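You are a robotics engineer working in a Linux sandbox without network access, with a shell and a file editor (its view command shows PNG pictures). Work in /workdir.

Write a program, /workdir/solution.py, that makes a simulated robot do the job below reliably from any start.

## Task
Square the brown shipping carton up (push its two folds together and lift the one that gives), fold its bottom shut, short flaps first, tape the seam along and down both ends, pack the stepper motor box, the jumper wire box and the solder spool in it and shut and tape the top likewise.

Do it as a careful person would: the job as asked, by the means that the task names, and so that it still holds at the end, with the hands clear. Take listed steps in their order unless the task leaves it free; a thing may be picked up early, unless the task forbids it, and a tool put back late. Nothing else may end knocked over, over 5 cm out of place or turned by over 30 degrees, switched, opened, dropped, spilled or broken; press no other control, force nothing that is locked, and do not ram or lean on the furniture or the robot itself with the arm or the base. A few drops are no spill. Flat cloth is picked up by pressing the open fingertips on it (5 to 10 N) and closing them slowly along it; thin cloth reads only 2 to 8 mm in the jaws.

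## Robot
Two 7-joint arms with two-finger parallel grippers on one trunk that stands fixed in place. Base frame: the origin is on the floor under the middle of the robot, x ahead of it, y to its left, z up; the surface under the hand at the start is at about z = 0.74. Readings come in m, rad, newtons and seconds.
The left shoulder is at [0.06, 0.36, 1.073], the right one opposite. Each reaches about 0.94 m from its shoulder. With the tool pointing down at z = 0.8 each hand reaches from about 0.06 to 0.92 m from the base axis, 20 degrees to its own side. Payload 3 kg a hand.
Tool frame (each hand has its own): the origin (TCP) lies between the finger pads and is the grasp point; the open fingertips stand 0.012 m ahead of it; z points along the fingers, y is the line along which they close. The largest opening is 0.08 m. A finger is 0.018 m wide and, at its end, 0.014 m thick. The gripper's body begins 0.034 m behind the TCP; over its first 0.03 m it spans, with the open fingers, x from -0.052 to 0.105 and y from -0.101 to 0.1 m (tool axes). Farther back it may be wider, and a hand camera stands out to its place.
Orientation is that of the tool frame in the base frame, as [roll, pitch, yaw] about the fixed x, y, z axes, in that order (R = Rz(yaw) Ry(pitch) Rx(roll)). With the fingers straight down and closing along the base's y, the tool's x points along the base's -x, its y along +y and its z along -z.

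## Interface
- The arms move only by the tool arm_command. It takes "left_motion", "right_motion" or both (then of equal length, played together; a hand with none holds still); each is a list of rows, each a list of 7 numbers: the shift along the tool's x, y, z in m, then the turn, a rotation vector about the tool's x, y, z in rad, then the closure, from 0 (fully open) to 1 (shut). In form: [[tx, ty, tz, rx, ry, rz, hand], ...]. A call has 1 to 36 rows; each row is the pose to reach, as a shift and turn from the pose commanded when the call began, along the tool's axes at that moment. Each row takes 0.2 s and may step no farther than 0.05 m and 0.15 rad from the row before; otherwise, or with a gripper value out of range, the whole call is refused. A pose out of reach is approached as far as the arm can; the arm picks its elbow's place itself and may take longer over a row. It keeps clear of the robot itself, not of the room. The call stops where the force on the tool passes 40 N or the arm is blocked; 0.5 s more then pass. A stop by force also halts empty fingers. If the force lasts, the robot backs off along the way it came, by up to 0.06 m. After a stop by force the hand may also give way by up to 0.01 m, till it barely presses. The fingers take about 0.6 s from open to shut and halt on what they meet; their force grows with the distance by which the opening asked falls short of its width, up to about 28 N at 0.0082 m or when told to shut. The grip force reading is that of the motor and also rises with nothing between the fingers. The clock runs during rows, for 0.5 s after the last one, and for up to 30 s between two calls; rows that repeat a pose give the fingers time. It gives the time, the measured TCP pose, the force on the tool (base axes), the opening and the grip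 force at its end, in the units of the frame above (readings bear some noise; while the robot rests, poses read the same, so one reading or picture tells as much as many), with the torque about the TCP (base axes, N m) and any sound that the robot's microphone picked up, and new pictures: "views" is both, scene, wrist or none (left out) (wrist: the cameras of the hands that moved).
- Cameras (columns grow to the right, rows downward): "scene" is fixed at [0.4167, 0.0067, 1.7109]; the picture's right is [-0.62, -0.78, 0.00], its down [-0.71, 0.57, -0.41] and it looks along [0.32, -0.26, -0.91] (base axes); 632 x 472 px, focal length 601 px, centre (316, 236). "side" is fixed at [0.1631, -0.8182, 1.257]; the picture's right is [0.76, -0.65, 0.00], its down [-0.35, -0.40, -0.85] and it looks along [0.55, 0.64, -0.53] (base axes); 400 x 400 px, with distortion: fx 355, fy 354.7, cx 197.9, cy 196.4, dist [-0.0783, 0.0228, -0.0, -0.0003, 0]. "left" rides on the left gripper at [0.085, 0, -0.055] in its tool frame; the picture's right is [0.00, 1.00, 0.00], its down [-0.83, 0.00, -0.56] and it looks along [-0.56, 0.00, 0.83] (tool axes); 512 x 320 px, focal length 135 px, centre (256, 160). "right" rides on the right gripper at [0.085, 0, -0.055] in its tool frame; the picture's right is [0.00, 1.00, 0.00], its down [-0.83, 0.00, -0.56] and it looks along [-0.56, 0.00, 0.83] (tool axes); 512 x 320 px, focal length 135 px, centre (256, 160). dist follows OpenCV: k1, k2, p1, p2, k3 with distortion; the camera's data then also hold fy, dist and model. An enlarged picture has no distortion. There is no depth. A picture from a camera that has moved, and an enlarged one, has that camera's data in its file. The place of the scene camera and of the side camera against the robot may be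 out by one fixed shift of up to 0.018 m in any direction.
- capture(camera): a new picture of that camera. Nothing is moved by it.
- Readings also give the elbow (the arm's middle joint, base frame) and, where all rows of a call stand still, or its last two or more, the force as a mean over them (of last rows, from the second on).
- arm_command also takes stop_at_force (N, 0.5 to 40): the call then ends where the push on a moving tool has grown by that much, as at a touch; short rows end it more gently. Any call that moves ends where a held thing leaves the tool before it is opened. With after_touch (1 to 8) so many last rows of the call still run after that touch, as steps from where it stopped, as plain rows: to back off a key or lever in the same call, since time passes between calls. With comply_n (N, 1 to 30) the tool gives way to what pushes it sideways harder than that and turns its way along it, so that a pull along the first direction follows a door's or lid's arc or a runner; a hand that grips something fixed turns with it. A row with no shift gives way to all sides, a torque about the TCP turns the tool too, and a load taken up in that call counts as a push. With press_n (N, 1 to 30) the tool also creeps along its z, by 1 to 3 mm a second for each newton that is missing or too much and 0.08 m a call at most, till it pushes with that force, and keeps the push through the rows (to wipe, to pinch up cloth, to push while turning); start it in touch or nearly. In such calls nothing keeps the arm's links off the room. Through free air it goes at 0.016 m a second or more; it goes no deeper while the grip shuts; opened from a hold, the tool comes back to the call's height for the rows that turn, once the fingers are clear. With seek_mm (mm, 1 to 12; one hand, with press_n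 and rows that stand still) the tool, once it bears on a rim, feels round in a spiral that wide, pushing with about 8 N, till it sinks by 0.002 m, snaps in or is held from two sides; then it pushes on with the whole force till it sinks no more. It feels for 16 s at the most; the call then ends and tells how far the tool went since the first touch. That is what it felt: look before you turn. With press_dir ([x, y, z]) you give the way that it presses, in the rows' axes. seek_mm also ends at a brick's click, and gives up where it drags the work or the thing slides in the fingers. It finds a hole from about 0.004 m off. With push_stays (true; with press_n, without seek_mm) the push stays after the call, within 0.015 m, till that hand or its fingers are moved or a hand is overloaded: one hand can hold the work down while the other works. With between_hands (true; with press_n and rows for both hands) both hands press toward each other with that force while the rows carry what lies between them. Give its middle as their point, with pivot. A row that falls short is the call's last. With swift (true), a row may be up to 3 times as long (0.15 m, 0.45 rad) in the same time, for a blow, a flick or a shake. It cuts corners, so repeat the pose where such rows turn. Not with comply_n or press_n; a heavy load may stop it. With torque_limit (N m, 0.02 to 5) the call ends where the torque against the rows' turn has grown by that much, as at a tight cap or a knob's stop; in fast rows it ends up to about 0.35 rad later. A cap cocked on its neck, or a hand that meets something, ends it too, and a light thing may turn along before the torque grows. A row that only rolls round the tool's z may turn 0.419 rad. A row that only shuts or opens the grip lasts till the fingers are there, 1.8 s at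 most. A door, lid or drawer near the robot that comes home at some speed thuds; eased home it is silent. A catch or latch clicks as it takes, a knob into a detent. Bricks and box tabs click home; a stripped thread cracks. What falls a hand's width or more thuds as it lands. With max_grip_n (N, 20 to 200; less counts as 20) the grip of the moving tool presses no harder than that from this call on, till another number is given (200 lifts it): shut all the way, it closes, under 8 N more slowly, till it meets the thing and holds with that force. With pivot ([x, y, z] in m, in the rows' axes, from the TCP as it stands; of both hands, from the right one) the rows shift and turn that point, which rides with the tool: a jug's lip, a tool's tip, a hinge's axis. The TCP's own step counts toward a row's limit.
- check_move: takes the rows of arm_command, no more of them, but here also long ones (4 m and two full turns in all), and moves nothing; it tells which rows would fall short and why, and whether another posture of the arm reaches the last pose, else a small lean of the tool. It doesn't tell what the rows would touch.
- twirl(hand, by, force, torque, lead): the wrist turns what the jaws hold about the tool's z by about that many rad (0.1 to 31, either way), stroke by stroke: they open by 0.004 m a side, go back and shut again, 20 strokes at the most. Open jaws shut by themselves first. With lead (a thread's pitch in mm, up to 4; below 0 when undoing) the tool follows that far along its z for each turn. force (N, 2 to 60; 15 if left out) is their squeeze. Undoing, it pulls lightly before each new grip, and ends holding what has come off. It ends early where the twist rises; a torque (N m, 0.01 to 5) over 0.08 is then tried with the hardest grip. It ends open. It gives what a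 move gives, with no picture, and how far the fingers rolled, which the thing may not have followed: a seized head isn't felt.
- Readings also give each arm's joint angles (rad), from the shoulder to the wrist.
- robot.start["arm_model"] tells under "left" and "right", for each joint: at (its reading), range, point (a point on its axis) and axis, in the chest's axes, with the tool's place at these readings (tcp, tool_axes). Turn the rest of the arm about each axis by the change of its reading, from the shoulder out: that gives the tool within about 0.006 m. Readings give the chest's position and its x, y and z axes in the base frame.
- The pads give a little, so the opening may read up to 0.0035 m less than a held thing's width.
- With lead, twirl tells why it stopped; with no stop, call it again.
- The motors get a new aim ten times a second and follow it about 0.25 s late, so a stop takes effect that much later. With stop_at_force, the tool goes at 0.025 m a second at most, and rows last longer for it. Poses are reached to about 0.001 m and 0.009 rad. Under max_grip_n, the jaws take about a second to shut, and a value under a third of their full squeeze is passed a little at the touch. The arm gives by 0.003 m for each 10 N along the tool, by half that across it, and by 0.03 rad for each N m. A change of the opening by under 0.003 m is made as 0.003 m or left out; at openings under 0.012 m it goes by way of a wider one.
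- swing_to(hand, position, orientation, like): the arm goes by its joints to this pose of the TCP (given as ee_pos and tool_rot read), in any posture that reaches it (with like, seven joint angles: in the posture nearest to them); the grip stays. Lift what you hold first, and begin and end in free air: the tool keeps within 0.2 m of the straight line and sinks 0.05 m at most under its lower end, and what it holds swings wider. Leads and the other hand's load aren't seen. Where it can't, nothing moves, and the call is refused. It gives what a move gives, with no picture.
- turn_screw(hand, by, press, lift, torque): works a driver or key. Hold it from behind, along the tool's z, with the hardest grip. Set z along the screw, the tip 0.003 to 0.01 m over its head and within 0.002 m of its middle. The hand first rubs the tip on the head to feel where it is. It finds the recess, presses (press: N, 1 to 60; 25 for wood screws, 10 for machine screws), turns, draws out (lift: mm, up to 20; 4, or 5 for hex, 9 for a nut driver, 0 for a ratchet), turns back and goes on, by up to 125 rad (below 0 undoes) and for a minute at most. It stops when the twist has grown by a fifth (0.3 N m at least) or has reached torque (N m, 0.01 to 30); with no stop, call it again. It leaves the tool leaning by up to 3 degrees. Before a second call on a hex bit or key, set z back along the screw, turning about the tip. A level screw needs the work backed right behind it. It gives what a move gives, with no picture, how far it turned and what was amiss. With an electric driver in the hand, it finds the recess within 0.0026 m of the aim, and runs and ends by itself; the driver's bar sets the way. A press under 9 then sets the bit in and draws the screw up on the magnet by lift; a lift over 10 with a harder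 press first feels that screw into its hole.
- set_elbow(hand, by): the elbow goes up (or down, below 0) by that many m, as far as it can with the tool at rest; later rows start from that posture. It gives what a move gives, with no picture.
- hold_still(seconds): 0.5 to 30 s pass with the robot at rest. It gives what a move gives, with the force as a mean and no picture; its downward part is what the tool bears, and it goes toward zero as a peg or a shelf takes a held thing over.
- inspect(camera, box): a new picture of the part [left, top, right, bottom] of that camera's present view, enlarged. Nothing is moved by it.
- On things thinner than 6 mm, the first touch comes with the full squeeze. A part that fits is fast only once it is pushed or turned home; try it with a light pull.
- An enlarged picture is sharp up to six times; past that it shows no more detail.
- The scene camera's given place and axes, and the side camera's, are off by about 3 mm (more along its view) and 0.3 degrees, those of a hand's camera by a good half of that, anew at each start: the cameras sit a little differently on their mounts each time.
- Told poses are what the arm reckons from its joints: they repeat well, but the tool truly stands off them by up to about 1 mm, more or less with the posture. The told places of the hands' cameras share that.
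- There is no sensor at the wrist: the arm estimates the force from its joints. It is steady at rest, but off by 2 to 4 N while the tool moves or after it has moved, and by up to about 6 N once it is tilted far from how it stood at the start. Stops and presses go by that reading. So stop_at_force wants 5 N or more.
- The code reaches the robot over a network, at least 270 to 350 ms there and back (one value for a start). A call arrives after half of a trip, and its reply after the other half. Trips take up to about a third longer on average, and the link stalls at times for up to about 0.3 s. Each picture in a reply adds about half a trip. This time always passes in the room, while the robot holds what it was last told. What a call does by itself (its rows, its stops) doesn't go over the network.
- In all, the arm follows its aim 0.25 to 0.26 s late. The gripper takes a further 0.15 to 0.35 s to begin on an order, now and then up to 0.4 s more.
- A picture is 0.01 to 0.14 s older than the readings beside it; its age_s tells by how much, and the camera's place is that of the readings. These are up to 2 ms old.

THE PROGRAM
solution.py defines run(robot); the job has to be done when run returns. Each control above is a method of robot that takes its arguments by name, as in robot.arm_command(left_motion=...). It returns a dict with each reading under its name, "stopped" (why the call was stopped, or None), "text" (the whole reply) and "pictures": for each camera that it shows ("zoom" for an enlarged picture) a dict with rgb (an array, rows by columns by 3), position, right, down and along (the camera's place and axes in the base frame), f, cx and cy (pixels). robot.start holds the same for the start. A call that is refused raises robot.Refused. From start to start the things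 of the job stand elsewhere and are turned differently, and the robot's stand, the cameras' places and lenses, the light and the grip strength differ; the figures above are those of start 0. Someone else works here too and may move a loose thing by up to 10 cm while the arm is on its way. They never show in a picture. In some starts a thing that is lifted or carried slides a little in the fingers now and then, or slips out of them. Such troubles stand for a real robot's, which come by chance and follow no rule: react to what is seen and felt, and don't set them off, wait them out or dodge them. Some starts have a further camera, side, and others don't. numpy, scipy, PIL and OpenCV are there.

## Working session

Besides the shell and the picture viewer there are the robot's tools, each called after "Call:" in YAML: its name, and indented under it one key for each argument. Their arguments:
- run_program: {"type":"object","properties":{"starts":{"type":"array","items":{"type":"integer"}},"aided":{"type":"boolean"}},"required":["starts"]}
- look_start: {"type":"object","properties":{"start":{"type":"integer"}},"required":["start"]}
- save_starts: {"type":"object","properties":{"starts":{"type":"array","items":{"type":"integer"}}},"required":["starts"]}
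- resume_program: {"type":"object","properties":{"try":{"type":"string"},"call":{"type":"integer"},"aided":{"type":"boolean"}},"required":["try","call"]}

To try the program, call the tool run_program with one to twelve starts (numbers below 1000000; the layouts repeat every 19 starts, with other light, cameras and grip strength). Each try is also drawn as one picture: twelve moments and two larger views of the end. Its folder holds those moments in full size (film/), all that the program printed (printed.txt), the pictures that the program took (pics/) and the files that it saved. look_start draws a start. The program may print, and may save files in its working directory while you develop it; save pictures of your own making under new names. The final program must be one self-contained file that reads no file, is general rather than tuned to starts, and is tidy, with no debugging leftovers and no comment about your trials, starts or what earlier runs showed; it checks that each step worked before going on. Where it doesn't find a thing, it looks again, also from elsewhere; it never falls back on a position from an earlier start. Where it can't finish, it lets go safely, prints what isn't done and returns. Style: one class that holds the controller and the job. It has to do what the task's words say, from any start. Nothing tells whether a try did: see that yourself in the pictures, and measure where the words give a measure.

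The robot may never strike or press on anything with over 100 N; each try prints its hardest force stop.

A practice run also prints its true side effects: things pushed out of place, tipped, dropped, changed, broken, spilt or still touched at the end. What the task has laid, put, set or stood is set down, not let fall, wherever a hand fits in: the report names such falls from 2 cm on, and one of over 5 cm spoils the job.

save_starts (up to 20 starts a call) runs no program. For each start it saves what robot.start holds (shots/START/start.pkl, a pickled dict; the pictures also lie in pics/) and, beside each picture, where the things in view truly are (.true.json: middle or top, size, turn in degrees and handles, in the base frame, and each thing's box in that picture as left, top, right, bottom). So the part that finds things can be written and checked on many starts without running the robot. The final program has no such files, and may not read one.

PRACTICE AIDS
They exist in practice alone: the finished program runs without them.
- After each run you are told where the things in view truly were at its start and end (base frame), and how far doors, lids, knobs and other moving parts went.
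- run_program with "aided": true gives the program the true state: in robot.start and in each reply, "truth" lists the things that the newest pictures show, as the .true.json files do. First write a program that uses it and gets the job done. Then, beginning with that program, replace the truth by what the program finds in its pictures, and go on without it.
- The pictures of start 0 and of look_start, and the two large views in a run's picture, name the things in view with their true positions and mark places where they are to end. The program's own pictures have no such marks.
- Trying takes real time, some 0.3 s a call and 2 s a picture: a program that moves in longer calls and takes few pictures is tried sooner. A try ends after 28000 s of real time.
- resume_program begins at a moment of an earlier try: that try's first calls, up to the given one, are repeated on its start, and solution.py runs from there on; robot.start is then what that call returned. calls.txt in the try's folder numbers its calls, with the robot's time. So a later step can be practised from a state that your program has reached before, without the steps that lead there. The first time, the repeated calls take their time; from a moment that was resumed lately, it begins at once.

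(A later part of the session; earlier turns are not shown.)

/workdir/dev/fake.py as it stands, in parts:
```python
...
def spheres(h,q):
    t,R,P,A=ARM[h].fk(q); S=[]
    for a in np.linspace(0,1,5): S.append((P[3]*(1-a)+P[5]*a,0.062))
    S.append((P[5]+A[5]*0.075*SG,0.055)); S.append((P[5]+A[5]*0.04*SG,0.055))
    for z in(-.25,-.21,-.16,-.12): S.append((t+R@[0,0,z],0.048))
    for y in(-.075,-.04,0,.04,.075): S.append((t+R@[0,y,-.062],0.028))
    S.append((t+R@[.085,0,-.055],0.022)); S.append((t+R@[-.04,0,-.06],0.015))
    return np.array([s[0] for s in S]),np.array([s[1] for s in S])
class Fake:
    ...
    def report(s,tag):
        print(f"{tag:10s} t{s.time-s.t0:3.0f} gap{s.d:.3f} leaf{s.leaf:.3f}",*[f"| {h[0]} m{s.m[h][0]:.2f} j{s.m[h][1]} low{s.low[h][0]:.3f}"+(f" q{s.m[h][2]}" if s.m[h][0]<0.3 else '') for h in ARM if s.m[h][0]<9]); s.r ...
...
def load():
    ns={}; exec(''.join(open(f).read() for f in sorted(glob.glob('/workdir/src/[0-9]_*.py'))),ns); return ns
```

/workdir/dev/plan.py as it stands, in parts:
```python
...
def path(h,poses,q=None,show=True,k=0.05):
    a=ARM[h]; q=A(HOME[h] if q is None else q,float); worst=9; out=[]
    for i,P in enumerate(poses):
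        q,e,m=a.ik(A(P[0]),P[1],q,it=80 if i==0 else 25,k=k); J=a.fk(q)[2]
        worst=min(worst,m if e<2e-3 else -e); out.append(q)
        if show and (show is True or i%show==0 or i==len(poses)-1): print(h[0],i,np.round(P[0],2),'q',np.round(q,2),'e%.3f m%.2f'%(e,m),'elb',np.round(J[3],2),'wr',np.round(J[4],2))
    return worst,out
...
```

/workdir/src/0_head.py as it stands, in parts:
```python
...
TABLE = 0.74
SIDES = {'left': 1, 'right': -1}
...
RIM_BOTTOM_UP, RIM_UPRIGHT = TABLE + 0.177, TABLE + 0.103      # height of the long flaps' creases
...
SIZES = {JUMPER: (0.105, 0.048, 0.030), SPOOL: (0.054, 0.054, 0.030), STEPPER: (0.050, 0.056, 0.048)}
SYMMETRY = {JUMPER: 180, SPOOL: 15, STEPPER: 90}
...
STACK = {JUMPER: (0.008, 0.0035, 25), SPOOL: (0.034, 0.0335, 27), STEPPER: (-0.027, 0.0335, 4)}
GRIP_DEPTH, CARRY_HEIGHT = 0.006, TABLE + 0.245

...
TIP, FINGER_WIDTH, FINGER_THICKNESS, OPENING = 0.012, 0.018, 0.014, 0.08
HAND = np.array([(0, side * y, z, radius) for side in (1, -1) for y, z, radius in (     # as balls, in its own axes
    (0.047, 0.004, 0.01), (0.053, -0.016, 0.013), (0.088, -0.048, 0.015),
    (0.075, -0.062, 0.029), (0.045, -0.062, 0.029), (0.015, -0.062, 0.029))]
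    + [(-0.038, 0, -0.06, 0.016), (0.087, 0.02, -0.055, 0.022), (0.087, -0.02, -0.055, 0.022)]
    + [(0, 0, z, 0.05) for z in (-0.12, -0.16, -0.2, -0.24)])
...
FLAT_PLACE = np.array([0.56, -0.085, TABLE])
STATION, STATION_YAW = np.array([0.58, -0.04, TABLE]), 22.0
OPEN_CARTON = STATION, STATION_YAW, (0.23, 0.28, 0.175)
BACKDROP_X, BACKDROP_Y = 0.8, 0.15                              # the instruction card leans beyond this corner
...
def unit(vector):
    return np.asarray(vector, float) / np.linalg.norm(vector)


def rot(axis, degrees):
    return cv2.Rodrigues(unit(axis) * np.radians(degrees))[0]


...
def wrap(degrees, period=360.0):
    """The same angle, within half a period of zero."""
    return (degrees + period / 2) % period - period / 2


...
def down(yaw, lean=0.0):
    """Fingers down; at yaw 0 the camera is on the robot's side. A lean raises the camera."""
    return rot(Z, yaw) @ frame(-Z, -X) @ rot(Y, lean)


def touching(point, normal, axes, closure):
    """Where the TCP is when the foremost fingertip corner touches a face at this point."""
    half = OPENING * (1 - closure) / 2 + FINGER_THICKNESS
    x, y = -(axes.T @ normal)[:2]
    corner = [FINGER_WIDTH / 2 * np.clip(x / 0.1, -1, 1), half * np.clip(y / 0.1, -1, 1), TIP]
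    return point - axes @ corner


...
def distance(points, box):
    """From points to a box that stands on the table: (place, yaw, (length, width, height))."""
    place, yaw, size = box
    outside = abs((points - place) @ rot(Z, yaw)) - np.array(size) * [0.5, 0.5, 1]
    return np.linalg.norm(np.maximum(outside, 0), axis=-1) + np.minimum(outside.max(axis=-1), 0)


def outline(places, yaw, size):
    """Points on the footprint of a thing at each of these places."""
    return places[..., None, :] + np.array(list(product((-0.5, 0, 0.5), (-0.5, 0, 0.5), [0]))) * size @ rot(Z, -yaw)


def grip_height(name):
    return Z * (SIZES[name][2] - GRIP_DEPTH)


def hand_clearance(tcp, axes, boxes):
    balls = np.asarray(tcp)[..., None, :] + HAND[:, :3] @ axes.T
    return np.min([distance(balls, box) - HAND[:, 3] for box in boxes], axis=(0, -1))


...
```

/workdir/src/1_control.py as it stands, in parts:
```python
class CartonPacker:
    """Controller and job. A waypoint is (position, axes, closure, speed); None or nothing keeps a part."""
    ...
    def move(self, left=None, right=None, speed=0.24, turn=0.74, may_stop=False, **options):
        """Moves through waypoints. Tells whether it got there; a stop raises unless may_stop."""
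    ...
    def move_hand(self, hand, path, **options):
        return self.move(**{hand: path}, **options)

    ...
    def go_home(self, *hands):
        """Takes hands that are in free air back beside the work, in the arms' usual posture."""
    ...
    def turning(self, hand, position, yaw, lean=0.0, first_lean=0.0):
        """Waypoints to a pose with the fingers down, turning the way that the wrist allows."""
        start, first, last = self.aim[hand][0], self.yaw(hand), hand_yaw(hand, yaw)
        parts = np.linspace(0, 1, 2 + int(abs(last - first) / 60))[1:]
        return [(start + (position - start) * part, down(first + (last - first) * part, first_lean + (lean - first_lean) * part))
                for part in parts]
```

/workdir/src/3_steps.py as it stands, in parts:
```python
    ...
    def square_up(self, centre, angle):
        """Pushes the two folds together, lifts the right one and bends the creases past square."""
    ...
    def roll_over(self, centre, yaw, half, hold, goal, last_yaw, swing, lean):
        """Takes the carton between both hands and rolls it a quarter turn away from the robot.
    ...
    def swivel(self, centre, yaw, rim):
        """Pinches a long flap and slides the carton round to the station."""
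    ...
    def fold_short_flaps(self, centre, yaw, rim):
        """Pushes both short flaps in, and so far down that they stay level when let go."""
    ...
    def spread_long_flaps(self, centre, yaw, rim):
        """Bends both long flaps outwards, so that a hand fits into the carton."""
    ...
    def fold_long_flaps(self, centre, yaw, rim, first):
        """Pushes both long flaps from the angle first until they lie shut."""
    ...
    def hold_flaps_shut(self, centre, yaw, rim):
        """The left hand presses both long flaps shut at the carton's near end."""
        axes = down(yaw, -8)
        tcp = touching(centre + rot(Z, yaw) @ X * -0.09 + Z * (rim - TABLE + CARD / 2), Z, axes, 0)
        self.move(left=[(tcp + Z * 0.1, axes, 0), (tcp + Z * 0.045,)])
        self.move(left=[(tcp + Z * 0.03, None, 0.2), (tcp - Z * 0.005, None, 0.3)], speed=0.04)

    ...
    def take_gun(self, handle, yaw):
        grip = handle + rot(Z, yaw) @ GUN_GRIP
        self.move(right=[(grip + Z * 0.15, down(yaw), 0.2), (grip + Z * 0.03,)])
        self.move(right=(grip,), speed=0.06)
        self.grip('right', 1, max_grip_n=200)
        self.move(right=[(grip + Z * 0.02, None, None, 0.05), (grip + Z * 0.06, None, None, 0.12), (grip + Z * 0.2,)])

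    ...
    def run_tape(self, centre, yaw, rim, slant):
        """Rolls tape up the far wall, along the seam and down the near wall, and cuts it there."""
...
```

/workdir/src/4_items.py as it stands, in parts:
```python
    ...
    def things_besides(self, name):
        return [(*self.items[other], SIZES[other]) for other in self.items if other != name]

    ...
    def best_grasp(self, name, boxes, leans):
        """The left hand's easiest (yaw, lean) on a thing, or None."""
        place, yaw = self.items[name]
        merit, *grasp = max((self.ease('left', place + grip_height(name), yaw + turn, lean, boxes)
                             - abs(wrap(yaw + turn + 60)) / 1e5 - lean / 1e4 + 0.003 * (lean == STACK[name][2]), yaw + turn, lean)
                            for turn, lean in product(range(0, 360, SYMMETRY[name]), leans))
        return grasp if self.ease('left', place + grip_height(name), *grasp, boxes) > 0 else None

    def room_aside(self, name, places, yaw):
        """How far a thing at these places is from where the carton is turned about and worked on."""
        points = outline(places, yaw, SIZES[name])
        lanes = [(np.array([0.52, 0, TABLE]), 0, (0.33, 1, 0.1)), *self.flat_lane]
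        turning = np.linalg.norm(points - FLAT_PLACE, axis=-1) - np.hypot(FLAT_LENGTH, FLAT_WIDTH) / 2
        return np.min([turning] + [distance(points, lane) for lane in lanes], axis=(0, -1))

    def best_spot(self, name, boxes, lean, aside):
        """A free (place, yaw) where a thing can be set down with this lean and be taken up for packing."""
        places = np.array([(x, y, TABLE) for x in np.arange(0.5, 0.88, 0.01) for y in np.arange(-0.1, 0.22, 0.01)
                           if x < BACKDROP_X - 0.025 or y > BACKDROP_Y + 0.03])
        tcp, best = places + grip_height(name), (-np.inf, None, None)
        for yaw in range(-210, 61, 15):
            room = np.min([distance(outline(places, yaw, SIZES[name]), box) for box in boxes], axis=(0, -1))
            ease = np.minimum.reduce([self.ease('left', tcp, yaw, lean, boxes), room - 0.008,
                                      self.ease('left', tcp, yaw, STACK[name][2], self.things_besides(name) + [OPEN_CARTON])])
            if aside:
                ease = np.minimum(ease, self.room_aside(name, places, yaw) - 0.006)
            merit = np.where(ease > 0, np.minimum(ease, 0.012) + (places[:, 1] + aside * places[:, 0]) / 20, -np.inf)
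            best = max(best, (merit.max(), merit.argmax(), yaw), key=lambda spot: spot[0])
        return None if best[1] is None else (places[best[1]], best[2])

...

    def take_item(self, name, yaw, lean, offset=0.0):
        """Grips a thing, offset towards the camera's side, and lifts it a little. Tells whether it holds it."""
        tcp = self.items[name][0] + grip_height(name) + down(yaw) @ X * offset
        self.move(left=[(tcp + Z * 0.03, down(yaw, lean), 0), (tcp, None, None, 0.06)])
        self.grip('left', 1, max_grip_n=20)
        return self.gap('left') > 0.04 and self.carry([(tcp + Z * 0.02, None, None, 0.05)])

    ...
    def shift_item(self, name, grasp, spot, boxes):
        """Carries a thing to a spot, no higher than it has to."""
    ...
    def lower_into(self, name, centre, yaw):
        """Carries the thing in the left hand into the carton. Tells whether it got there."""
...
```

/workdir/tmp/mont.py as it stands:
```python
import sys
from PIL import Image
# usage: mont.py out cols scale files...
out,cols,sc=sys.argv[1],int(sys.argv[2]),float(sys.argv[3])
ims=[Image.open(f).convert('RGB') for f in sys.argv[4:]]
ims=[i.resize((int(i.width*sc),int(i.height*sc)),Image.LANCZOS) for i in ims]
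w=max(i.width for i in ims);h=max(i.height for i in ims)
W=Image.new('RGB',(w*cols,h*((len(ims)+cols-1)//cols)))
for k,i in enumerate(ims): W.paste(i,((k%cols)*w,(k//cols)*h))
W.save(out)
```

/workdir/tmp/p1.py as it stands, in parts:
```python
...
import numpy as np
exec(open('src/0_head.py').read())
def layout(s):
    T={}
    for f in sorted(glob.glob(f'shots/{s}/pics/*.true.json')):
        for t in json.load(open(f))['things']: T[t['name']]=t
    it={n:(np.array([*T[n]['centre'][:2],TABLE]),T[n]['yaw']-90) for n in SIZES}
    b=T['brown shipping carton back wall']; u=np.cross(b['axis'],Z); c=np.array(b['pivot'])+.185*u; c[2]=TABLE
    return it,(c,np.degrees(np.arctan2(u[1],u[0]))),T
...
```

```bash
cd /workdir; cat dev/x8.py; cat dev/x10.py; cat tmp/f2.py; ls runs shots shots/0 shots/0/pics; cat shots/0/pics/*scene.true.json
```

```text
def slant(c):
    rgb=cv2.GaussianBlur(c['rgb'].astype(np.float32),(0,0),1)[:175]
    red=(rgb[...,0]-rgb[...,1:].max(2))/(rgb.sum(2)+20)>0.14
    mid=int(c['cx']); rows=np.flatnonzero(red[:,mid-8:mid+8].all(1))
    if len(rows)<120: return None
    L=mid-np.argmin(red[rows,mid::-1],1); R=mid+np.argmin(red[rows,mid:],1)
    N=[]
    for e in(L,R):
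        vx,vy,x,y=cv2.fitLine(np.c_[e,rows].astype(np.float32),cv2.DIST_L1,0,.01,.01).ravel()
        N.append(np.cross([vx,vy,0],[x-c['cx'],y-c['cy'],c['f']]))
    d=np.cross(*N); d*=np.sign(d[1])
    return np.degrees(np.arctan2(d[2],d[1]))-34,np.degrees(np.arctan2(d[0],np.hypot(d[1],d[2])))
def setup(b,c,a,rim=RIM_BOTTOM_UP):
    axes = rot(Z, a); top = c + Z * (rim - TABLE + CARD / 2); end=(LENGTH + CARD) / 2
    def gun(along, height, tilt, aside=0.0):
        held = axes @ np.column_stack([-Z, X, -Y]) @ rot(Z, tilt)
        return top + axes @ np.array([along, aside, height]) + held @ (GUN_GRIP - GUN_ROLLER), held @ down(0) @ rot(Y,-b.phi)
    def st(tag,pic=False):
        s=None
        if pic:
            s=slant(b.call('capture',camera='right')['pictures']['right'])
        log('    ',tag,'F',(axes.T@b.force('right')).round(1),'gap',b.gap('right'),s and np.round(s,1),b.heard); b.heard=''
        return s
    return axes,top,end,gun,st
def main(b):
    H=A([.598,-.601,.769]); b.put_gun_back(H,2); b.go_home()
    c,a=b.true_box(STATION_YAW,'G'); S=STATION
    b.roll_over(c+Z*.126,a,.078,Z*0,S+Z*.113,STATION_YAW,.182,15)
    new=b.peek('scene','side'); log({k:(t.get('centre'),t.get('yaw'),t.get('tilt')) for k,t in new.items() if k=='c' or 'wall' in k})
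    b.roll_over(S+Z*.113,STATION_YAW,.078,Z*0.01-X*.03,S+Z*.0535,STATION_YAW,.14,15); b.go_home()
    new=b.peek('scene','side'); log({k:(t.get('centre'),t.get('pivot')) for k,t in new.items() if k=='c' or 'wall' in k or 'top flap' in k})
    c,a=b.true_box(STATION_YAW); b.spread_long_flaps(c,a,RIM_UPRIGHT); b.go_home()
    b.peek('scene','side',tag='I')
import sys; sys.path.insert(0,'/workdir/dev')
from fake import *
ns=load(); globals().update({k:v for k,v in ns.items() if k[0]!='_'})
log=lambda *a:None; A=np.array
exec(open('dev/x8.py').read())
for rim in RIM_BOTTOM_UP,RIM_UPRIGHT:
  r=Fake(ns); b=CartonPacker(r); b.phi=0
  b.hold_flaps_shut(STATION,22,rim); b.take_gun(A([.6,-.6,.769]),2); r.reset()
  axes,top,end,gun,st=setup(b,STATION,22,rim)
  b.move(right=[gun(0, 0.05, 0, -0.25), gun(end + 0.03, 0.03, 0), gun(end + 0.025, -TAPE_TAIL, 0)]); r.report('in')
  for t in(10,15,20,25): b.move(right=gun(end-.022,.008,t)); r.report(str(t))
runs:
002_start0
003_start2
004_start2
005_start2
006_start2
007_start2
008_start2
009_start2
010_start2
011_start2
012_start2
013_start2
014_start2
015_start2
016_start2
017_start2
018_start2
019_start2
020_start2
021_start2
022_start2
023_start2
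024_start2
025_start2
026_start2
027_start2
028_start2
029_start2
030_start2
031_start2
032_start2
033_start2
034_start2
035_start2
036_start2
037_start2
038_start2
039_start2
040_start2
041_start2

shots:
0
1
10
11
12
13
14
15
16
17
18
19
2
3
4
5
6
7
8
9

shots/0:
pics
start.pkl

shots/0/pics:
000_left.json
000_left.png
000_left.true.json
000_right.json
000_right.png
000_right.true.json
000_scene.json
000_scene.png
000_scene.true.json
000_side.json
000_side.png
000_side.true.json
{"time_s": 0.0, "things": [{"name": "stepper motor box", "centre": [0.596, -0.104, 0.764], "size": [0.056, 0.05, 0.048], "yaw": 104.0, "tilt": 0, "foot_top_z": [0.74, 0.788], "box": [278, 336, 326, 390]}, {"name": "brown shipping carton inside", "top": [0.626, -0.296, 0.818], "size": [0.208, 0.138], "yaw": -155.0}, {"name": "jumper wire box", "centre": [0.719, 0.111, 0.755], "size": [0.048, 0.105, 0.03], "yaw": -30.0, "tilt": 0, "foot_top_z": [0.74, 0.77], "box": [106, 367, 181, 412]}, {"name": "solder spool", "centre": [0.747, -0.013, 0.755], "size": [0.054, 0.054, 0.03], "yaw": 143.0, "tilt": 0, "foot_top_z": [0.74, 0.77], "box": [181, 308, 218, 346]}, {"name": "brown shipping carton back wall", "centre": [0.508, -0.399, 0.751], "moves": "turns", "axis": [-0.42, 0.91, 0.0], "pivot": [0.408, -0.445, 0.749], "now": 178.0, "shut_open": [90.0, 0.0], "box": [402, 242, 550, 352]}, {"name": "brown shipping carton right wall", "centre": [0.476, -0.414, 0.744], "moves": "turns", "axis": [-0.42, 0.91, 0.0], "pivot": [0.544, -0.382, 0.743], "now": 2.0, "shut_open": [90.0, 0.0]}, {"name": "brown shipping carton right bottom flap", "centre": [0.441, -0.337, 0.744], "handles": [[0.45, -0.3, 0.744]], "moves": "turns", "axis": [0.91, 0.42, -0.03], "pivot": [0.457, -0.371, 0.744], "now": -0.0, "shut_open": [90.0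, 0.0]}, {"name": "brown shipping carton right top flap", "centre": [0.512, -0.491, 0.744], "handles": [[0.524, -0.518, 0.744]], "moves": "turns", "axis": [-0.91, -0.42, 0.03], "pivot": [0.496, -0.456, 0.744], "now": -0.0, "shut_open": [90.0, 0.0]}, {"name": "brown shipping carton back bottom flap", "centre": [0.471, -0.318, 0.751], "handles": [[0.426, -0.306, 0.751]], "moves": "turns", "axis": [-0.91, -0.42, 0.0], "pivot": [0.487, -0.353, 0.751], "now": 0.0, "shut_open": [90.0, 0.0], "box": [385, 294, 528, 394]}, {"name": "brown shipping carton back top flap", "centre": [0.545, -0.48, 0.751], "handles": [[0.558, -0.507, 0.751]], "moves": "turns", "axis": [0.91, 0.42, 0.0], "pivot": [0.529, -0.445, 0.751], "now": 0.0, "shut_open": [90.0, 0.0], "box": [428, 208, 555, 296]}, {"name": "purple resistor block", "centre": [0.662, 0.368, 0.765], "size": [0.018, 0.032, 0.041], "yaw": -90.0, "tilt": 0, "foot_top_z": [0.745, 0.786]}, {"name": "brown shipping carton front bottom flap", "centre": [0.607, -0.256, 0.742], "handles": [[0.627, -0.214, 0.742]], "moves": "turns", "axis": [0.91, 0.42, 0.0], "pivot": [0.623, -0.29, 0.742], "now": 0.0, "shut_open": [90.0, 0.0], "box": [303, 294, 422, 353]}, {"name": "brown shipping carton front top flap", "centre": [0.681, -0.417, 0.742], "handles": [[0.694, -0.444, 0.742]], "moves": "turns", "axis": [-0.91, -0.42, 0.0], "pivot": [0.665, -0.382, 0.742], "now": 0.0, "shut_open": [90.0, 0.0], "box": [366, 177, 442, 243]}, {"name": "brown shipping carton left wall", "centre": [0.676, -0.322, 0.748], "moves": "turns", "axis": [-0.42, 0.91, 0.0], "pivot": [0.608, -0.353, 0.749], "now": 2.0, "shut_open": [90.0, 0.0], "box": [322, 210, 424, 291]}, {"name": "brown shipping carton left bottom flap", "centre": [0.641, -0.245, 0.748], "handles": [[0.606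, -0.228, 0.749]], "moves": "turns", "axis": [-0.91, -0.42, 0.03], "pivot": [0.657, -0.279, 0.748], "now": 0.0, "shut_open": [90.0, 0.0], "box": [304, 255, 401, 330]}, {"name": "brown shipping carton left top flap", "centre": [0.712, -0.399, 0.748], "handles": [[0.724, -0.426, 0.748]], "moves": "turns", "axis": [0.91, 0.42, -0.03], "pivot": [0.696, -0.364, 0.748], "now": 0.0, "shut_open": [90.0, 0.0], "box": [348, 178, 440, 243]}]}
```

```bash
cd /workdir; python3 - <<'P'
s=open('src/4_items.py').read()
old=s[s.index("    def best_spot"):s.index("    def take_item")]
new='''    def packing_grasp(self, name, ignored=None):
        """The grasp with which a thing can be packed when its turn has come, or None."""
        later = list(STACK)[list(STACK).index(name) + 1:]
        boxes = [(*self.items[other], SIZES[other]) for other in later if other in self.items and other != ignored]
        return self.best_grasp(name, boxes + [OPEN_CARTON], [STACK[name][2]])

    def best_spot(self, name, boxes, lean, aside):
        """A free (place, yaw) where a thing can be set down with this lean and is easy to pack from, or None."""
        places = np.array([(x, y, TABLE) for x in np.arange(0.5, 0.89, 0.01) for y in np.arange(-0.1, 0.225, 0.01)
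                           if x < BACKDROP_X - 0.025 or y > BACKDROP_Y + 0.03])
        order = list(STACK)
        later = [(*self.items[other], SIZES[other]) for other in order[order.index(name) + 1:]
                 if other in self.items and not (aside and self.in_the_way(other))]
        hands = [(self.items[other][0] + grip_height(other), down(*self.packing_grasp(other, name)))
                 for other in order[:order.index(name)] if other in self.items and self.packing_grasp(other, name)]
        tcp, best = places + grip_height(name), (-np.inf, None, None)
        for yaw in range(-210, 31, 15):
            room = np.min([distance(outline(places, yaw, SIZES[name]), box) for box in boxes], axis=(0, -1))
            needed = np.minimum(self.ease('left', tcp, yaw, lean, boxes), room - 0.008)
            if aside:
                needed = np.minimum(needed, self.room_aside(name, places, yaw) - 0.006)
            wanted = np.min([self.ease('left', tcp, yaw, STACK[name][2], later + [OPEN_CARTON])]
                            + [2 * hand_clearance(point - places, axes, [(0 * Z, yaw, SIZES[name])]) - 0.004
                               for point, axes in hands], axis=0)
            merit = np.minimum(needed, 0.012) + np.clip(wanted, -0.02, 0.012) + (places[:, 1] + aside * places[:, 0]) / 20
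            merit[needed <= 0] = -np.inf
            best = max(best, (merit.max(), merit.argmax(), yaw), key=lambda spot: spot[0])
        return None if best[1] is None else (places[best[1]], best[2])

    def in_the_way(self, name):
        return self.room_aside(name, *self.items[name]) < 0.002

    def plan_shift(self, name, carton, aside):
        """Which thing to carry, with which grasp and to which spot, so as to free the named one; or None."""
        near = [other for other in self.items if np.linalg.norm(self.items[other][0] - self.items[name][0]) < 0.16]
        for mover in sorted(near, key=lambda other: np.linalg.norm(self.items[other][0] - self.items[name][0])):
            rest = [box for box in self.things_besides(name) if box[0] is not self.items[mover][0]]
            boxes = self.things_besides(mover) + [carton]
            grasp = self.best_grasp(mover, boxes, LEANS)
            spot = grasp and self.best_spot(mover, boxes, grasp[1], aside)
            if spot and self.best_grasp(name, rest + [carton], LEANS) and np.linalg.norm(spot[0] - self.items[mover][0]) > 0.015:
                return mover, grasp, spot, boxes
        return None

    def slide_nearer(self, name, boxes):
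        """Draws a thing that can't be gripped where it lies to an easier place, under one hand's fingertips."""
        place, yaw = self.items[name]
        shifts = np.array([rot(Z, way) @ X * length for way in range(0, 360, 15) for length in (0.04, 0.07, 0.1)])
        shifts = shifts[(place + shifts)[:, 1] < max(place[1], 0.21) + 0.001]
        tracks = place + shifts[:, None] * np.array([0.25, 0.5, 0.75, 1])[:, None]
        room = np.min([distance(outline(tracks, yaw, SIZES[name]), box) for box in boxes], axis=(0, 2, 3))
        gain = np.max([self.ease('left', place + shifts + grip_height(name), yaw + turn, lean, boxes)
                       for turn, lean in product(range(0, 360, SYMMETRY[name]), (0, 25))], axis=0)
        shift = shifts[np.argmax(np.minimum(room, 0.005) * 20 + gain - np.linalg.norm(shifts, axis=1) / 50)]
        point = place + unit(shift) * 0.012 + Z * SIZES[name][2]
        ease, hand, turn, lean = max(
            (self.ease(hand, point + Z * TIP + np.outer([0, 1], shift), turn, lean, boxes).min() - lean / 1e4, hand, turn, lean)
            for hand, turn, lean in product(SIDES, range(0, 360, 15), (0, 20, 35)))
        if ease < -0.012:
            raise RuntimeError(f'the {name} is out of reach')
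        press = touching(point, Z, down(turn, lean), 0.85) - Z * 0.003
        self.move_hand(hand, self.turning(hand, press + Z * 0.2, turn, lean) + [(press + Z * 0.06, None, 0.85)])
        self.move_hand(hand, [(press + Z * 0.012, None, None, 0.07), (press, None, None, 0.015),
                              (press + shift, None, None, 0.05), (press + shift + Z * 0.2,)])
        self.go_home(hand)

'''
open('src/4_items.py','w').write(s.replace(old,new))
h=open('src/0_head.py').read()
h=h.replace("GRIP_DEPTH, CARRY_HEIGHT = 0.006, TABLE + 0.245","GRIP_DEPTH, CARRY_HEIGHT, LEANS = 0.006, TABLE + 0.245, (0, 4, 15, 25, 27, 35)")
open('src/0_head.py','w').write(h)
P
cat > tmp/p2.py <<'P'
import sys,time; sys.path.insert(0,'/workdir/dev'); sys.path.insert(0,'/workdir/tmp')
from fake import *
ns=load(); globals().update({k:v for k,v in ns.items() if k[0]!='_'})
from p1 import layout
class B(CartonPacker):
    def slide_nearer(s,name,boxes):
        P=[]; mh=s.move_hand
        s.move_hand=lambda h,p,**k:(P.append((h,p)),mh(h,p,**k)); super().slide_nearer(name,boxes); del s.move_hand
        d=P[1][1][2][0]-P[1][1][1][0]; s.items[name]=(s.items[name][0]+d,s.items[name][1]); s.o+=f' slide{name[:2]}{P[0][0][0]}{np.round(d[:2],2)}'
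for s in eval(sys.argv[1]):
    it,flat,T=layout(s); r=Fake(ns); b=B(r); b.items=it; b.o=f'{s:2d}'; t0=time.time()
    F=(*flat,(.37,.25,.013)); b.flat_lane=[(p,flat[1],F[2]) for p in np.linspace(flat[0],FLAT_PLACE,5)]
    def step(n,carton,aside):
        pl=b.plan_shift(n,carton,aside)
        if not pl: return b.slide_nearer(n,b.things_besides(n)+[carton])
        m,g,sp,boxes=pl
        b.move(left=b.turning('left',np.r_[b.items[m][0][:2],CARRY_HEIGHT],*g)); b.shift_item(*pl); b.go_home('left')
        b.o+=f' {m[:2]}{np.round(sp[0][:2]*100).astype(int)}{sp[1]}/{g[1]}'
    try:
      for k in range(7):
        w=[n for n in STACK if b.in_the_way(n)]
        if not w: break
        step(w[0],F,True)
      else: b.o+=' FAIL'
      b.o+=' ||'
      for n in STACK:
        for k in range(4):
            g=b.packing_grasp(n)
            if g: break
            step(n,OPEN_CARTON,False)
        else: b.o+=' FAIL'+n[:2]
        if g: b.move(left=b.turning('left',np.r_[b.items[n][0][:2],CARRY_HEIGHT],*g)); b.take_item(n,*g); b.lower_into(n,STATION,22); b.go_home('left')
        del b.items[n]
    except RuntimeError as e: b.o+=str(e)
    print(b.o,f'm{r.m["left"][0]:.2f} j{r.m["left"][1]}',flush=True)
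P
(python3 tmp/p2.py "range(0,10)" > tmp/o1 2>&1 &  python3 tmp/p2.py "range(10,19)" > tmp/o2 2>&1; wait); cat tmp/o1 tmp/o2
```

```text
 0 ju[84 22]-195/25 so[73 22]-180/27 st[77 11]30/4 || m0.54 j2
 1 ju[81 22]-195/0 so[77 13]-195/27 slidestr[-0.02  0.07] st[72 20]-180/15 || ju[50 22]-195/0 m0.31 j7
 2 ju[84 22]-195/25 || slidestl[-0.03  0.1 ] st[50 22]-195/25 m0.25 j4
 3 so[80 22]-90/27 st[73 15]-180/4 || slidejul[-0.02 -0.03] slidejul[0.04 0.01] slidejul[0.01 0.04] slidejul[-0.03 -0.02] FAILju m0.51 j2
 4 ju[81 22]-195/0 so[74 15]30/0 st[77  8]-45/4 || so[50 22]-195/0 m0.31 j7
 5 ju[84 22]-195/25 so[73 22]-180/27 st[77 11]30/0 || m0.41 j2
 6 ju[84 22]-195/25 st[74 22]-180/4 || m0.43 j2
 7 ju[80 22]-165/25 st[74 14]-120/4 || m0.51 j2
 8 so[82 22]-195/0 || slidejul[-0.07  0.02] slidejul[ 0.   -0.04] slidejul[-0.01  0.04] slidejul[ 0.01 -0.04] FAILju m0.43 j2
 9 so[84 22]-195/27 st[76 22]-135/4 || slidejul[-0.06  0.04] slidejul[-0.03  0.03] ju[50 22]-195/0 m0.38 j7
10 ju[81 22]-195/0 so[77 13]-195/27 st[72 20]-180/4 || ju[50 22]-195/0 m0.31 j7
11 ju[86 22]-210/25 st[72 22]-180/4 || m0.35 j7
12 ju[84 22]-195/25 so[73 22]-180/0 st[77 11]30/4 || m0.53 j2
13 so[84 22]-195/27 st[73 22]-180/4 || slidejul[-0.03  0.02] slidejul[-0.1   0.03] slidejul[ 0.02 -0.03] slidejul[-0.01  0.04] FAILju m0.36 j4
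14 ju[84 22]-195/25 so[73 22]-180/27 st[77 11]30/4 || m0.54 j2
15 ju[84 22]-195/25 so[73 22]-180/27 st[77 11]30/4 || m0.53 j2
16 ju[76 22]-165/25 ||the stepper motor box is out of reach m0.54 j4
17 ju[84 22]-195/25 so[73 22]-180/27 st[77 11]30/4 || m0.54 j2
18 ju[84 22]-195/25 so[73 22]-180/0 st[77 11]30/4 || m0.54 j4
```

```bash
cd /workdir; python3 - <<'P'
import sys; sys.path.insert(0,'tmp')
from p1 import *
for s in range(19):
    it,flat,T=layout(s)
    print(s,' '.join(f"{n[:2]}({p[0]:.3f},{p[1]:.3f}){wrap(y,SYMMETRY[n]):.0f}" for n,(p,y) in it.items()), 'flat',flat[0][:2].round(2),round(flat[1]), [ (k[:12],np.round(t['centre'][:2],2).tolist()) for k,t in T.items() if k not in SIZES and 'carton' not in k and 'centre' in t and 'tape' not in k and abs(t['centre'][1])<0.45])
P
python3 tmp/mont.py tmp/g.png 2 0.9 shots/3/pics/000_scene.png shots/8/pics/000_scene.png shots/13/pics/000_scene.png shots/16/pics/000_scene.png
```

```text
0 ju(0.719,0.111)60 so(0.747,-0.013)-7 st(0.596,-0.104)14 flat [ 0.58 -0.37] 25 [('purple resis', [0.66, 0.37])]
1 ju(0.696,0.024)-17 so(0.505,0.133)0 st(0.751,-0.094)-41 flat [ 0.44 -0.12] -20 []
2 ju(0.636,0.107)-9 so(0.813,0.095)-3 st(0.848,-0.010)30 flat [ 0.56 -0.16] 87 [('purple resis', [0.71, 0.42]), ('blue resisto', [0.78, 0.42])]
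3 ju(0.809,0.116)89 so(0.716,-0.063)6 st(0.548,0.082)-27 flat [ 0.57 -0.24] 95 [('purple resis', [0.61, 0.37]), ('blue resisto', [0.68, 0.37]), ('transistor b', [0.61, 0.42]), ('capacitor bl', [0.68, 0.42])]
4 ju(0.736,-0.026)-38 so(0.616,0.077)-7 st(0.614,-0.011)23 flat [ 0.48 -0.31] 38 [('purple resis', [0.61, 0.42]), ('leaflet', [0.94, -0.28])]
5 ju(0.768,-0.096)-24 so(0.522,-0.012)-2 st(0.750,0.020)-23 flat [ 0.51 -0.29] 24 [('blue resisto', [0.68, 0.37]), ('purple resis', [0.61, 0.37]), ('capacitor bl', [0.68, 0.42])]
6 ju(0.748,-0.119)-23 so(0.740,0.112)7 st(0.530,0.087)-28 flat [ 0.47 -0.22] 49 [('purple resis', [0.61, 0.42]), ('blue resisto', [0.68, 0.42])]
7 ju(0.709,0.192)44 so(0.860,0.143)-5 st(0.702,0.068)39 flat [ 0.65 -0.14] 27 []
8 ju(0.817,0.081)87 so(0.699,-0.011)-4 st(0.733,0.190)16 flat [ 0.6  -0.25] 62 [('purple resis', [0.66, 0.42]), ('blue resisto', [0.73, 0.42])]
9 ju(0.735,0.135)-79 so(0.588,0.158)1 st(0.504,0.195)-16 flat [ 0.55 -0.14] 91 [('leaflet', [0.9, -0.07])]
10 ju(0.699,-0.010)89 so(0.492,-0.072)-7 st(0.596,-0.042)26 flat [ 0.61 -0.31] 89 [('purple resis', [0.61, 0.42])]
11 ju(0.584,0.080)21 so(0.774,0.150)2 st(0.608,0.180)-20 flat [ 0.69 -0.15] 10 []
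12 ju(0.604,0.088)80 so(0.702,-0.045)-5 st(0.558,-0.126)40 flat [ 0.58 -0.32] 25 [('leaflet', [0.93, -0.26]), ('purple resis', [0.66, 0.37])]
13 ju(0.862,0.075)-87 so(0.669,0.208)-7 st(0.535,0.171)39 flat [ 0.47 -0.12] 33 [('leaflet', [0.95, -0.24])]
14 ju(0.704,0.034)44 so(0.488,-0.085)-7 st(0.578,-0.057)42 flat [ 0.52 -0.35] 41 []
15 ju(0.645,0.017)60 so(0.536,0.077)6 st(0.635,0.158)11 flat [ 0.56 -0.28] 106 []
16 ju(0.548,0.119)-86 so(0.813,0.147)-7 st(0.925,0.180)6 flat [ 0.69 -0.23] 100 [('leaflet', [0.97, -0.18])]
17 ju(0.681,0.100)51 so(0.484,0.150)4 st(0.527,-0.049)24 flat [ 0.53 -0.23] -9 []
18 ju(0.696,-0.115)1 so(0.684,0.006)-6 st(0.562,0.021)30 flat [ 0.5  -0.32] 70 [('blue resisto', [0.68, 0.37]), ('purple resis', [0.61, 0.37])]
```

View /workdir/tmp/g.png

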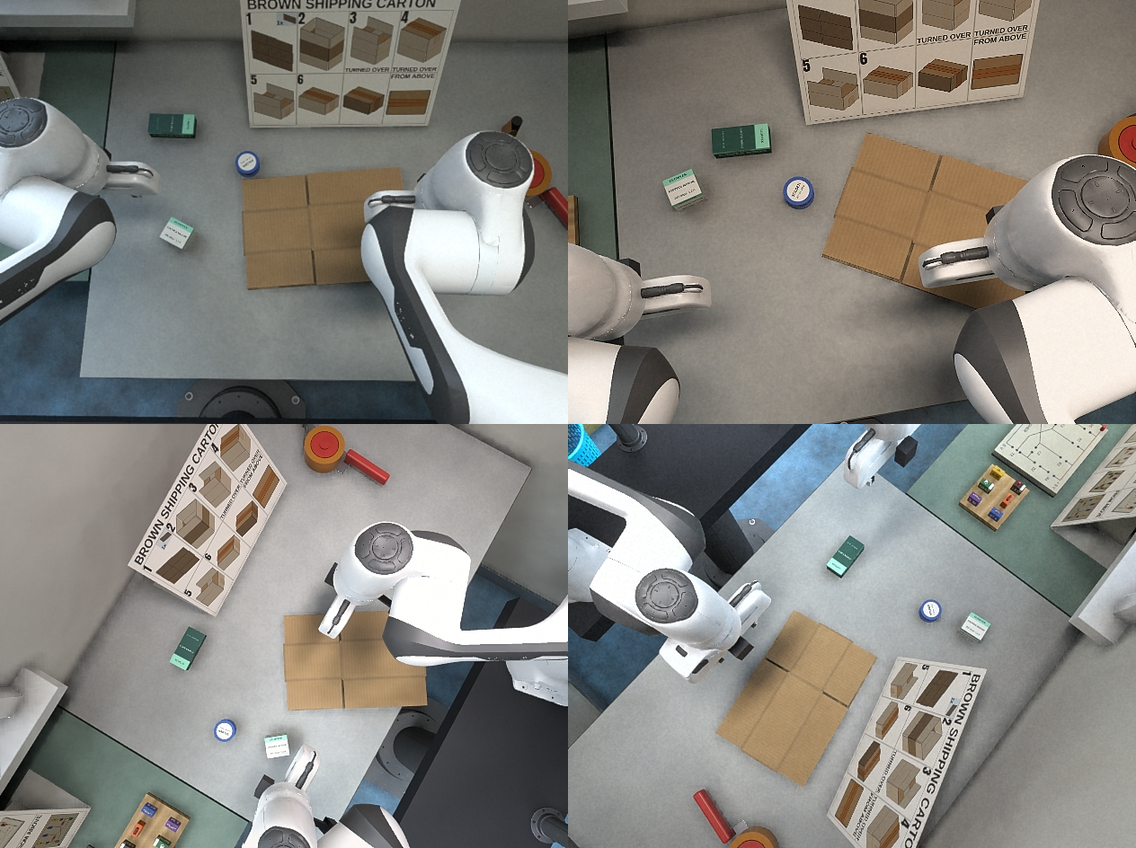

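```bash
cd /workdir; python3 - <<'P'
s=open('src/4_items.py').read()
s=s.replace("np.arange(0.5, 0.89, 0.01) for y in np.arange(-0.1, 0.225, 0.01)","np.arange(0.55, 0.865, 0.01) for y in np.arange(-0.1, 0.215, 0.01)")
s=s.replace("""        return self.room_aside(name, *self.items[name]) < 0.002
""","""        \"\"\"Whether a thing lies where the carton needs room, or where it can't be taken up for packing.\"\"\"
        return self.room_aside(name, *self.items[name]) < 0.002 or not self.best_grasp(name, [OPEN_CARTON], [STACK[name][2]])
""")
s=s.replace("product(SIDES, range(0, 360, 15), (0, 20, 35)))","product(SIDES, range(0, 360, 15), (0, 20, 35, 50)))")
open('src/4_items.py','w').write(s)
P
(python3 tmp/p2.py "range(0,10)" > tmp/o1 2>&1 &  python3 tmp/p2.py "range(10,19)" > tmp/o2 2>&1; wait); cat tmp/o1 tmp/o2
```

```text
 0 ju[81 21]-195/25 so[77 12]-210/27 st[72 19]-180/4 || ju[55 21]-195/0 m0.18 j6
 1 ju[80 21]-90/0 so[73 14]30/27 slidestr[-0.02  0.07] st[77  6]-150/15 st[77  8]-45/4 || so[55 21]-195/15 m0.32 j7
 2 ju[81 21]-195/25 slidestr[-0.07  0.02] st[73 15]-180/25 || m0.54 j4
 3 slidejul[-0.02  0.07] ju[80 21]-90/0 so[73 14]30/27 st[77  8]-45/4 || so[55 21]-195/15 m-0.58 j2
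 4 ju[80 21]-90/0 so[74 13]30/0 st[72 21]0/4 || st[55 21]-195/4 m0.46 j7
 5 ju[81 21]-195/25 so[77 12]-210/27 st[72 19]-180/0 || ju[55 21]-195/0 m0.18 j6
 6 ju[81 21]-195/25 st[72 21]-180/4 || ju[55 21]-195/15 m0.18 j6
 7 ju[78 21]-180/25 st[77 10]-30/4 || m0.50 j2
 8 slidejul[-0.1  0. ] ju[83 21]-90/4 st[76 21]-180/4 slidejul[ 0.   -0.04]the jumper wire box is out of reach m0.43 j2
 9 slidejul[0.01 0.04] ju[80 21]-90/0 so[73 14]30/27 st[77  8]-45/4 || so[55 21]-195/15 m0.32 j7
10 ju[80 21]-90/0 so[73 14]30/27 st[77  8]-45/4 || so[55 21]-195/15 m0.32 j7
11 st[83 21]-90/4 slidejur[0.04 0.  ] slidejur[0.04 0.  ] so[75 21]-180/0 ju[77 11]-195/25 || m0.49 j2
12 ju[81 21]-195/25 so[74 14]30/0 st[77  7]-45/4 || so[55 21]-195/4 m0.54 j4
13 slidejul[-0.05  0.09] slidejul[-0.02  0.03] ju[80 21]-90/0 so[73 14]30/27 st[77  8]-45/4 || so[55 21]-195/15 m0.32 j7
14 ju[81 21]-195/25 so[77 12]-210/27 st[72 19]-180/4 || ju[55 21]-195/0 m0.18 j6
15 ju[81 21]-195/25 so[77 12]-210/27 st[72 19]-180/4 || ju[55 21]-195/0 m0.18 j6
16 ju[73 21]-90/25the stepper motor box is out of reach m0.54 j4
17 ju[81 21]-195/25 so[77 12]-210/27 st[72 19]-180/4 || ju[55 21]-195/0 m0.18 j6
18 ju[81 21]-195/25 so[74 14]30/0 st[77  7]-45/4 || so[55 21]-195/4 m0.54 j4
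```

```bash
cd /workdir; cat > tmp/map.py <<'P'
import sys; sys.path.insert(0,'/workdir/dev')
from fake import *
import fake
ns=load(); globals().update({k:v for k,v in ns.items() if k[0]!='_'})
r=Fake(ns); b=CartonPacker(r); BALLS=[]
g0=r.goto
def goto(h,p,R,q=None):
    g0(h,p,R,q); C,rad=spheres(h,r.q[h]); BALLS.append(np.c_[C[:11],rad[:11]]); BALLS.append(np.c_[p+HAND[:,:3]@R.T,HAND[:,3]])
r.goto=goto
xs=np.arange(.40,.89,.02); ys=np.arange(.26,-.05,-.02); G=np.stack(np.meshgrid(xs,ys),-1); H=np.full(G.shape[:2],.2)
def done(tag):
    global H
    B=np.concatenate(BALLS); BALLS.clear(); B=B[B[:,2]-B[:,3]<.85]
    if len(B):
        d2=((G[...,None,:]-B[:,:2])**2).sum(-1); rr=(B[:,3]+.008)**2
        h=np.where(d2<rr,B[:,2]-np.sqrt(np.maximum(rr-d2,0))-TABLE,.2).min(-1); H=np.minimum(H,h)
    r.report(tag)
b.square_up(FLAT_PLACE,90); b.go_home(); done('square')
c=FLAT_PLACE+np.array([0,.073,0]); S=STATION
b.roll_over(c+Z*.0785,0,.113,Z*.042,S+Z*.126,0,.165,0); b.go_home(); done('flip1')
b.swivel(S,90,RIM_BOTTOM_UP); b.go_home(); done('swivel')
b.spread_long_flaps(S,22,RIM_BOTTOM_UP); b.go_home(); done('spread')
b.fold_short_flaps(S,22,RIM_BOTTOM_UP); b.go_home(); done('short')
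b.fold_long_flaps(S,22,RIM_BOTTOM_UP,-50); b.go_home(); done('long')
b.hold_flaps_shut(S,22,RIM_BOTTOM_UP); b.take_gun(np.array([.6,-.6,.769]),2); b.run_tape(S,22,RIM_BOTTOM_UP,0); b.go_home(); done('tape')
b.roll_over(S+Z*.126,22,.078,Z*0,S+Z*.113,22,.182,15); done('2a')
b.roll_over(S+Z*.113,22,.078,Z*.01-X*.03,S+Z*.052,22,.14,15); b.go_home(); done('2b')
b.spread_long_flaps(S,22,RIM_UPRIGHT); b.go_home(); done('spread')
print('     '+' '.join('%3d'%round(x*100) for x in xs))
for y,row in zip(ys,H): print('%4d '%round(y*100)+' '.join('%3d'%(h*1000) if h<.06 else '  .' for h in row))
b.fold_short_flaps(S,22,RIM_UPRIGHT); b.go_home(); done('short')
b.fold_long_flaps(S,22,RIM_UPRIGHT,-50); b.go_home(); done('long')
b.hold_flaps_shut(S,22,RIM_UPRIGHT); b.take_gun(np.array([.6,-.6,.769]),2); b.run_tape(S,22,RIM_UPRIGHT,0); b.go_home(); done('tape')
P
python3 tmp/map.py
```

```text
square     t 35 gap0.115 leaf0.152 | l m0.54 j4 low0.821 | r m0.49 j4 low0.827
flip1      t 22 gap0.308 leaf0.120 | l m0.52 j4 low0.812 | r m0.50 j4 low0.812
swivel     t 16 gap0.140 leaf0.158 | l m0.54 j4 low1.152 | r m0.50 j4 low1.047
spread     t 16 gap0.043 leaf0.156 | l m0.54 j4 low0.974 | r m0.50 j4 low0.974
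short      t 23 gap0.029 leaf0.090 | l m0.54 j4 low0.962 | r m0.46 j4 low0.962
long       t 21 gap0.031 leaf0.136 | l m-0.94 j2 low0.945 q[-1.31 -1.73  0.97  2.53  1.41  1.86  2.08] | r m0.50 j4 low0.945
tape       t 56 gap0.035 leaf0.050 | l m0.51 j4 low0.978 | r m0.31 j4 low0.841
2a         t 14 gap0.194 leaf0.097 | l m0.27 j5 low0.818 q[ 0.3   0.51  0.11  2.4   2.59  1.35 -1.5 ] | r m0.53 j4 low0.818
2b         t 24 gap0.033 leaf0.075 | l m-0.90 j5 low0.799 q[ 1.47  1.11 -1.5   0.91  2.86 -0.58  2.08] | r m0.50 j4 low0.799
spread     t 16 gap0.043 leaf0.123 | l m0.54 j4 low0.900 | r m0.50 j4 low0.900
      40  42  44  46  48  50  52  54  56  58  60  62  64  66  68  70  72  74  76  78  80  82  84  86  88
  26   .   .   .  50  40  43  13   5  13   5  13  43  40  50   .   .   .   .   .   .   .   .   .   .   .
  24   .   .   .  42  38  14  10   5  13   5  10  14  38  42   .   .   .   .   .   .   .   .   .   .   .
  22   .   .   .  42  38   1  -2   5  13   5  -2   1  38  42   .   .   .   .   .   .   .   .   .   .   .
  20   .   .   .  42  38   1  -2   9   8   9  -2   1  38  42   .   .   .   .   .   .   .   .   .   .   .
  18   .   .   .  42  38   1  -2  14   8  14  -2   1  38  42   .   .   .   .   .   .   .   .   .   .   .
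  16   .   .   .  42  38   1  -2  16   9  16  -2   1  38  42   .   .   .   .   .   .   .   .   .   .   .
  14   .   .   .  36  28   1  -2  38  17  38  -2   1  38  42   .   .   .   .   .   .   .   .   .   .   .
  12   .   .  56  16  12   0  -5  34  43  40  -5   0  40  43   .   .   .   .   .   .   .   .   .   .   .
  10   .   .  58  15  11  -1  -5  24  43  40  -5  -1  40  43   .   .   .   .   .   .   .   .   .   .   .
   8   .   .   .  21  11  13  15  22  47  44  44  21  44  53   .   .   .   .   .   .   .   .   .   .   .
   6   .   .   .  35  19  15  31  52  51   .  57   .   .   .   .   .   .   .   .   .   .   .   .   .   .
   4   .   .   .   .   .  56  50   .   .   .   .   .   .   .   .   .   .   .   .   .   .   .   .   .   .
   2   .   .   .   .   .   .  58   .   .   .   .   .   .   .   .   .   .   .   .   .   .   .   .   .   .
   0   .   .   .   .   .   .   .   .   .   .   .   .   .   .   .   .   .   .   .   .   .   .   .   .   .
  -2   .   .   .   .   .   .   .   .   .   .   .   .   .   .   .   .   .   .   .   .   .   .   .   .   .
  -4   .   .   .   .   .   .   .   .   .   .   .   .   .   .   .   .   .   .   .   .   .   .   .   .   .
short      t 23 gap0.030 leaf0.063 | l m0.54 j4 low0.888 | r m0.42 j4 low0.888
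long       t 21 gap0.031 leaf0.103 | l m-0.94 j2 low0.871 q[-1.29 -1.73  0.99  2.53  1.42  1.86  2.08] | r m0.50 j4 low0.871
tape       t 56 gap0.035 leaf0.022 | l m0.48 j4 low0.904 | r m0.35 j4 low0.841
```

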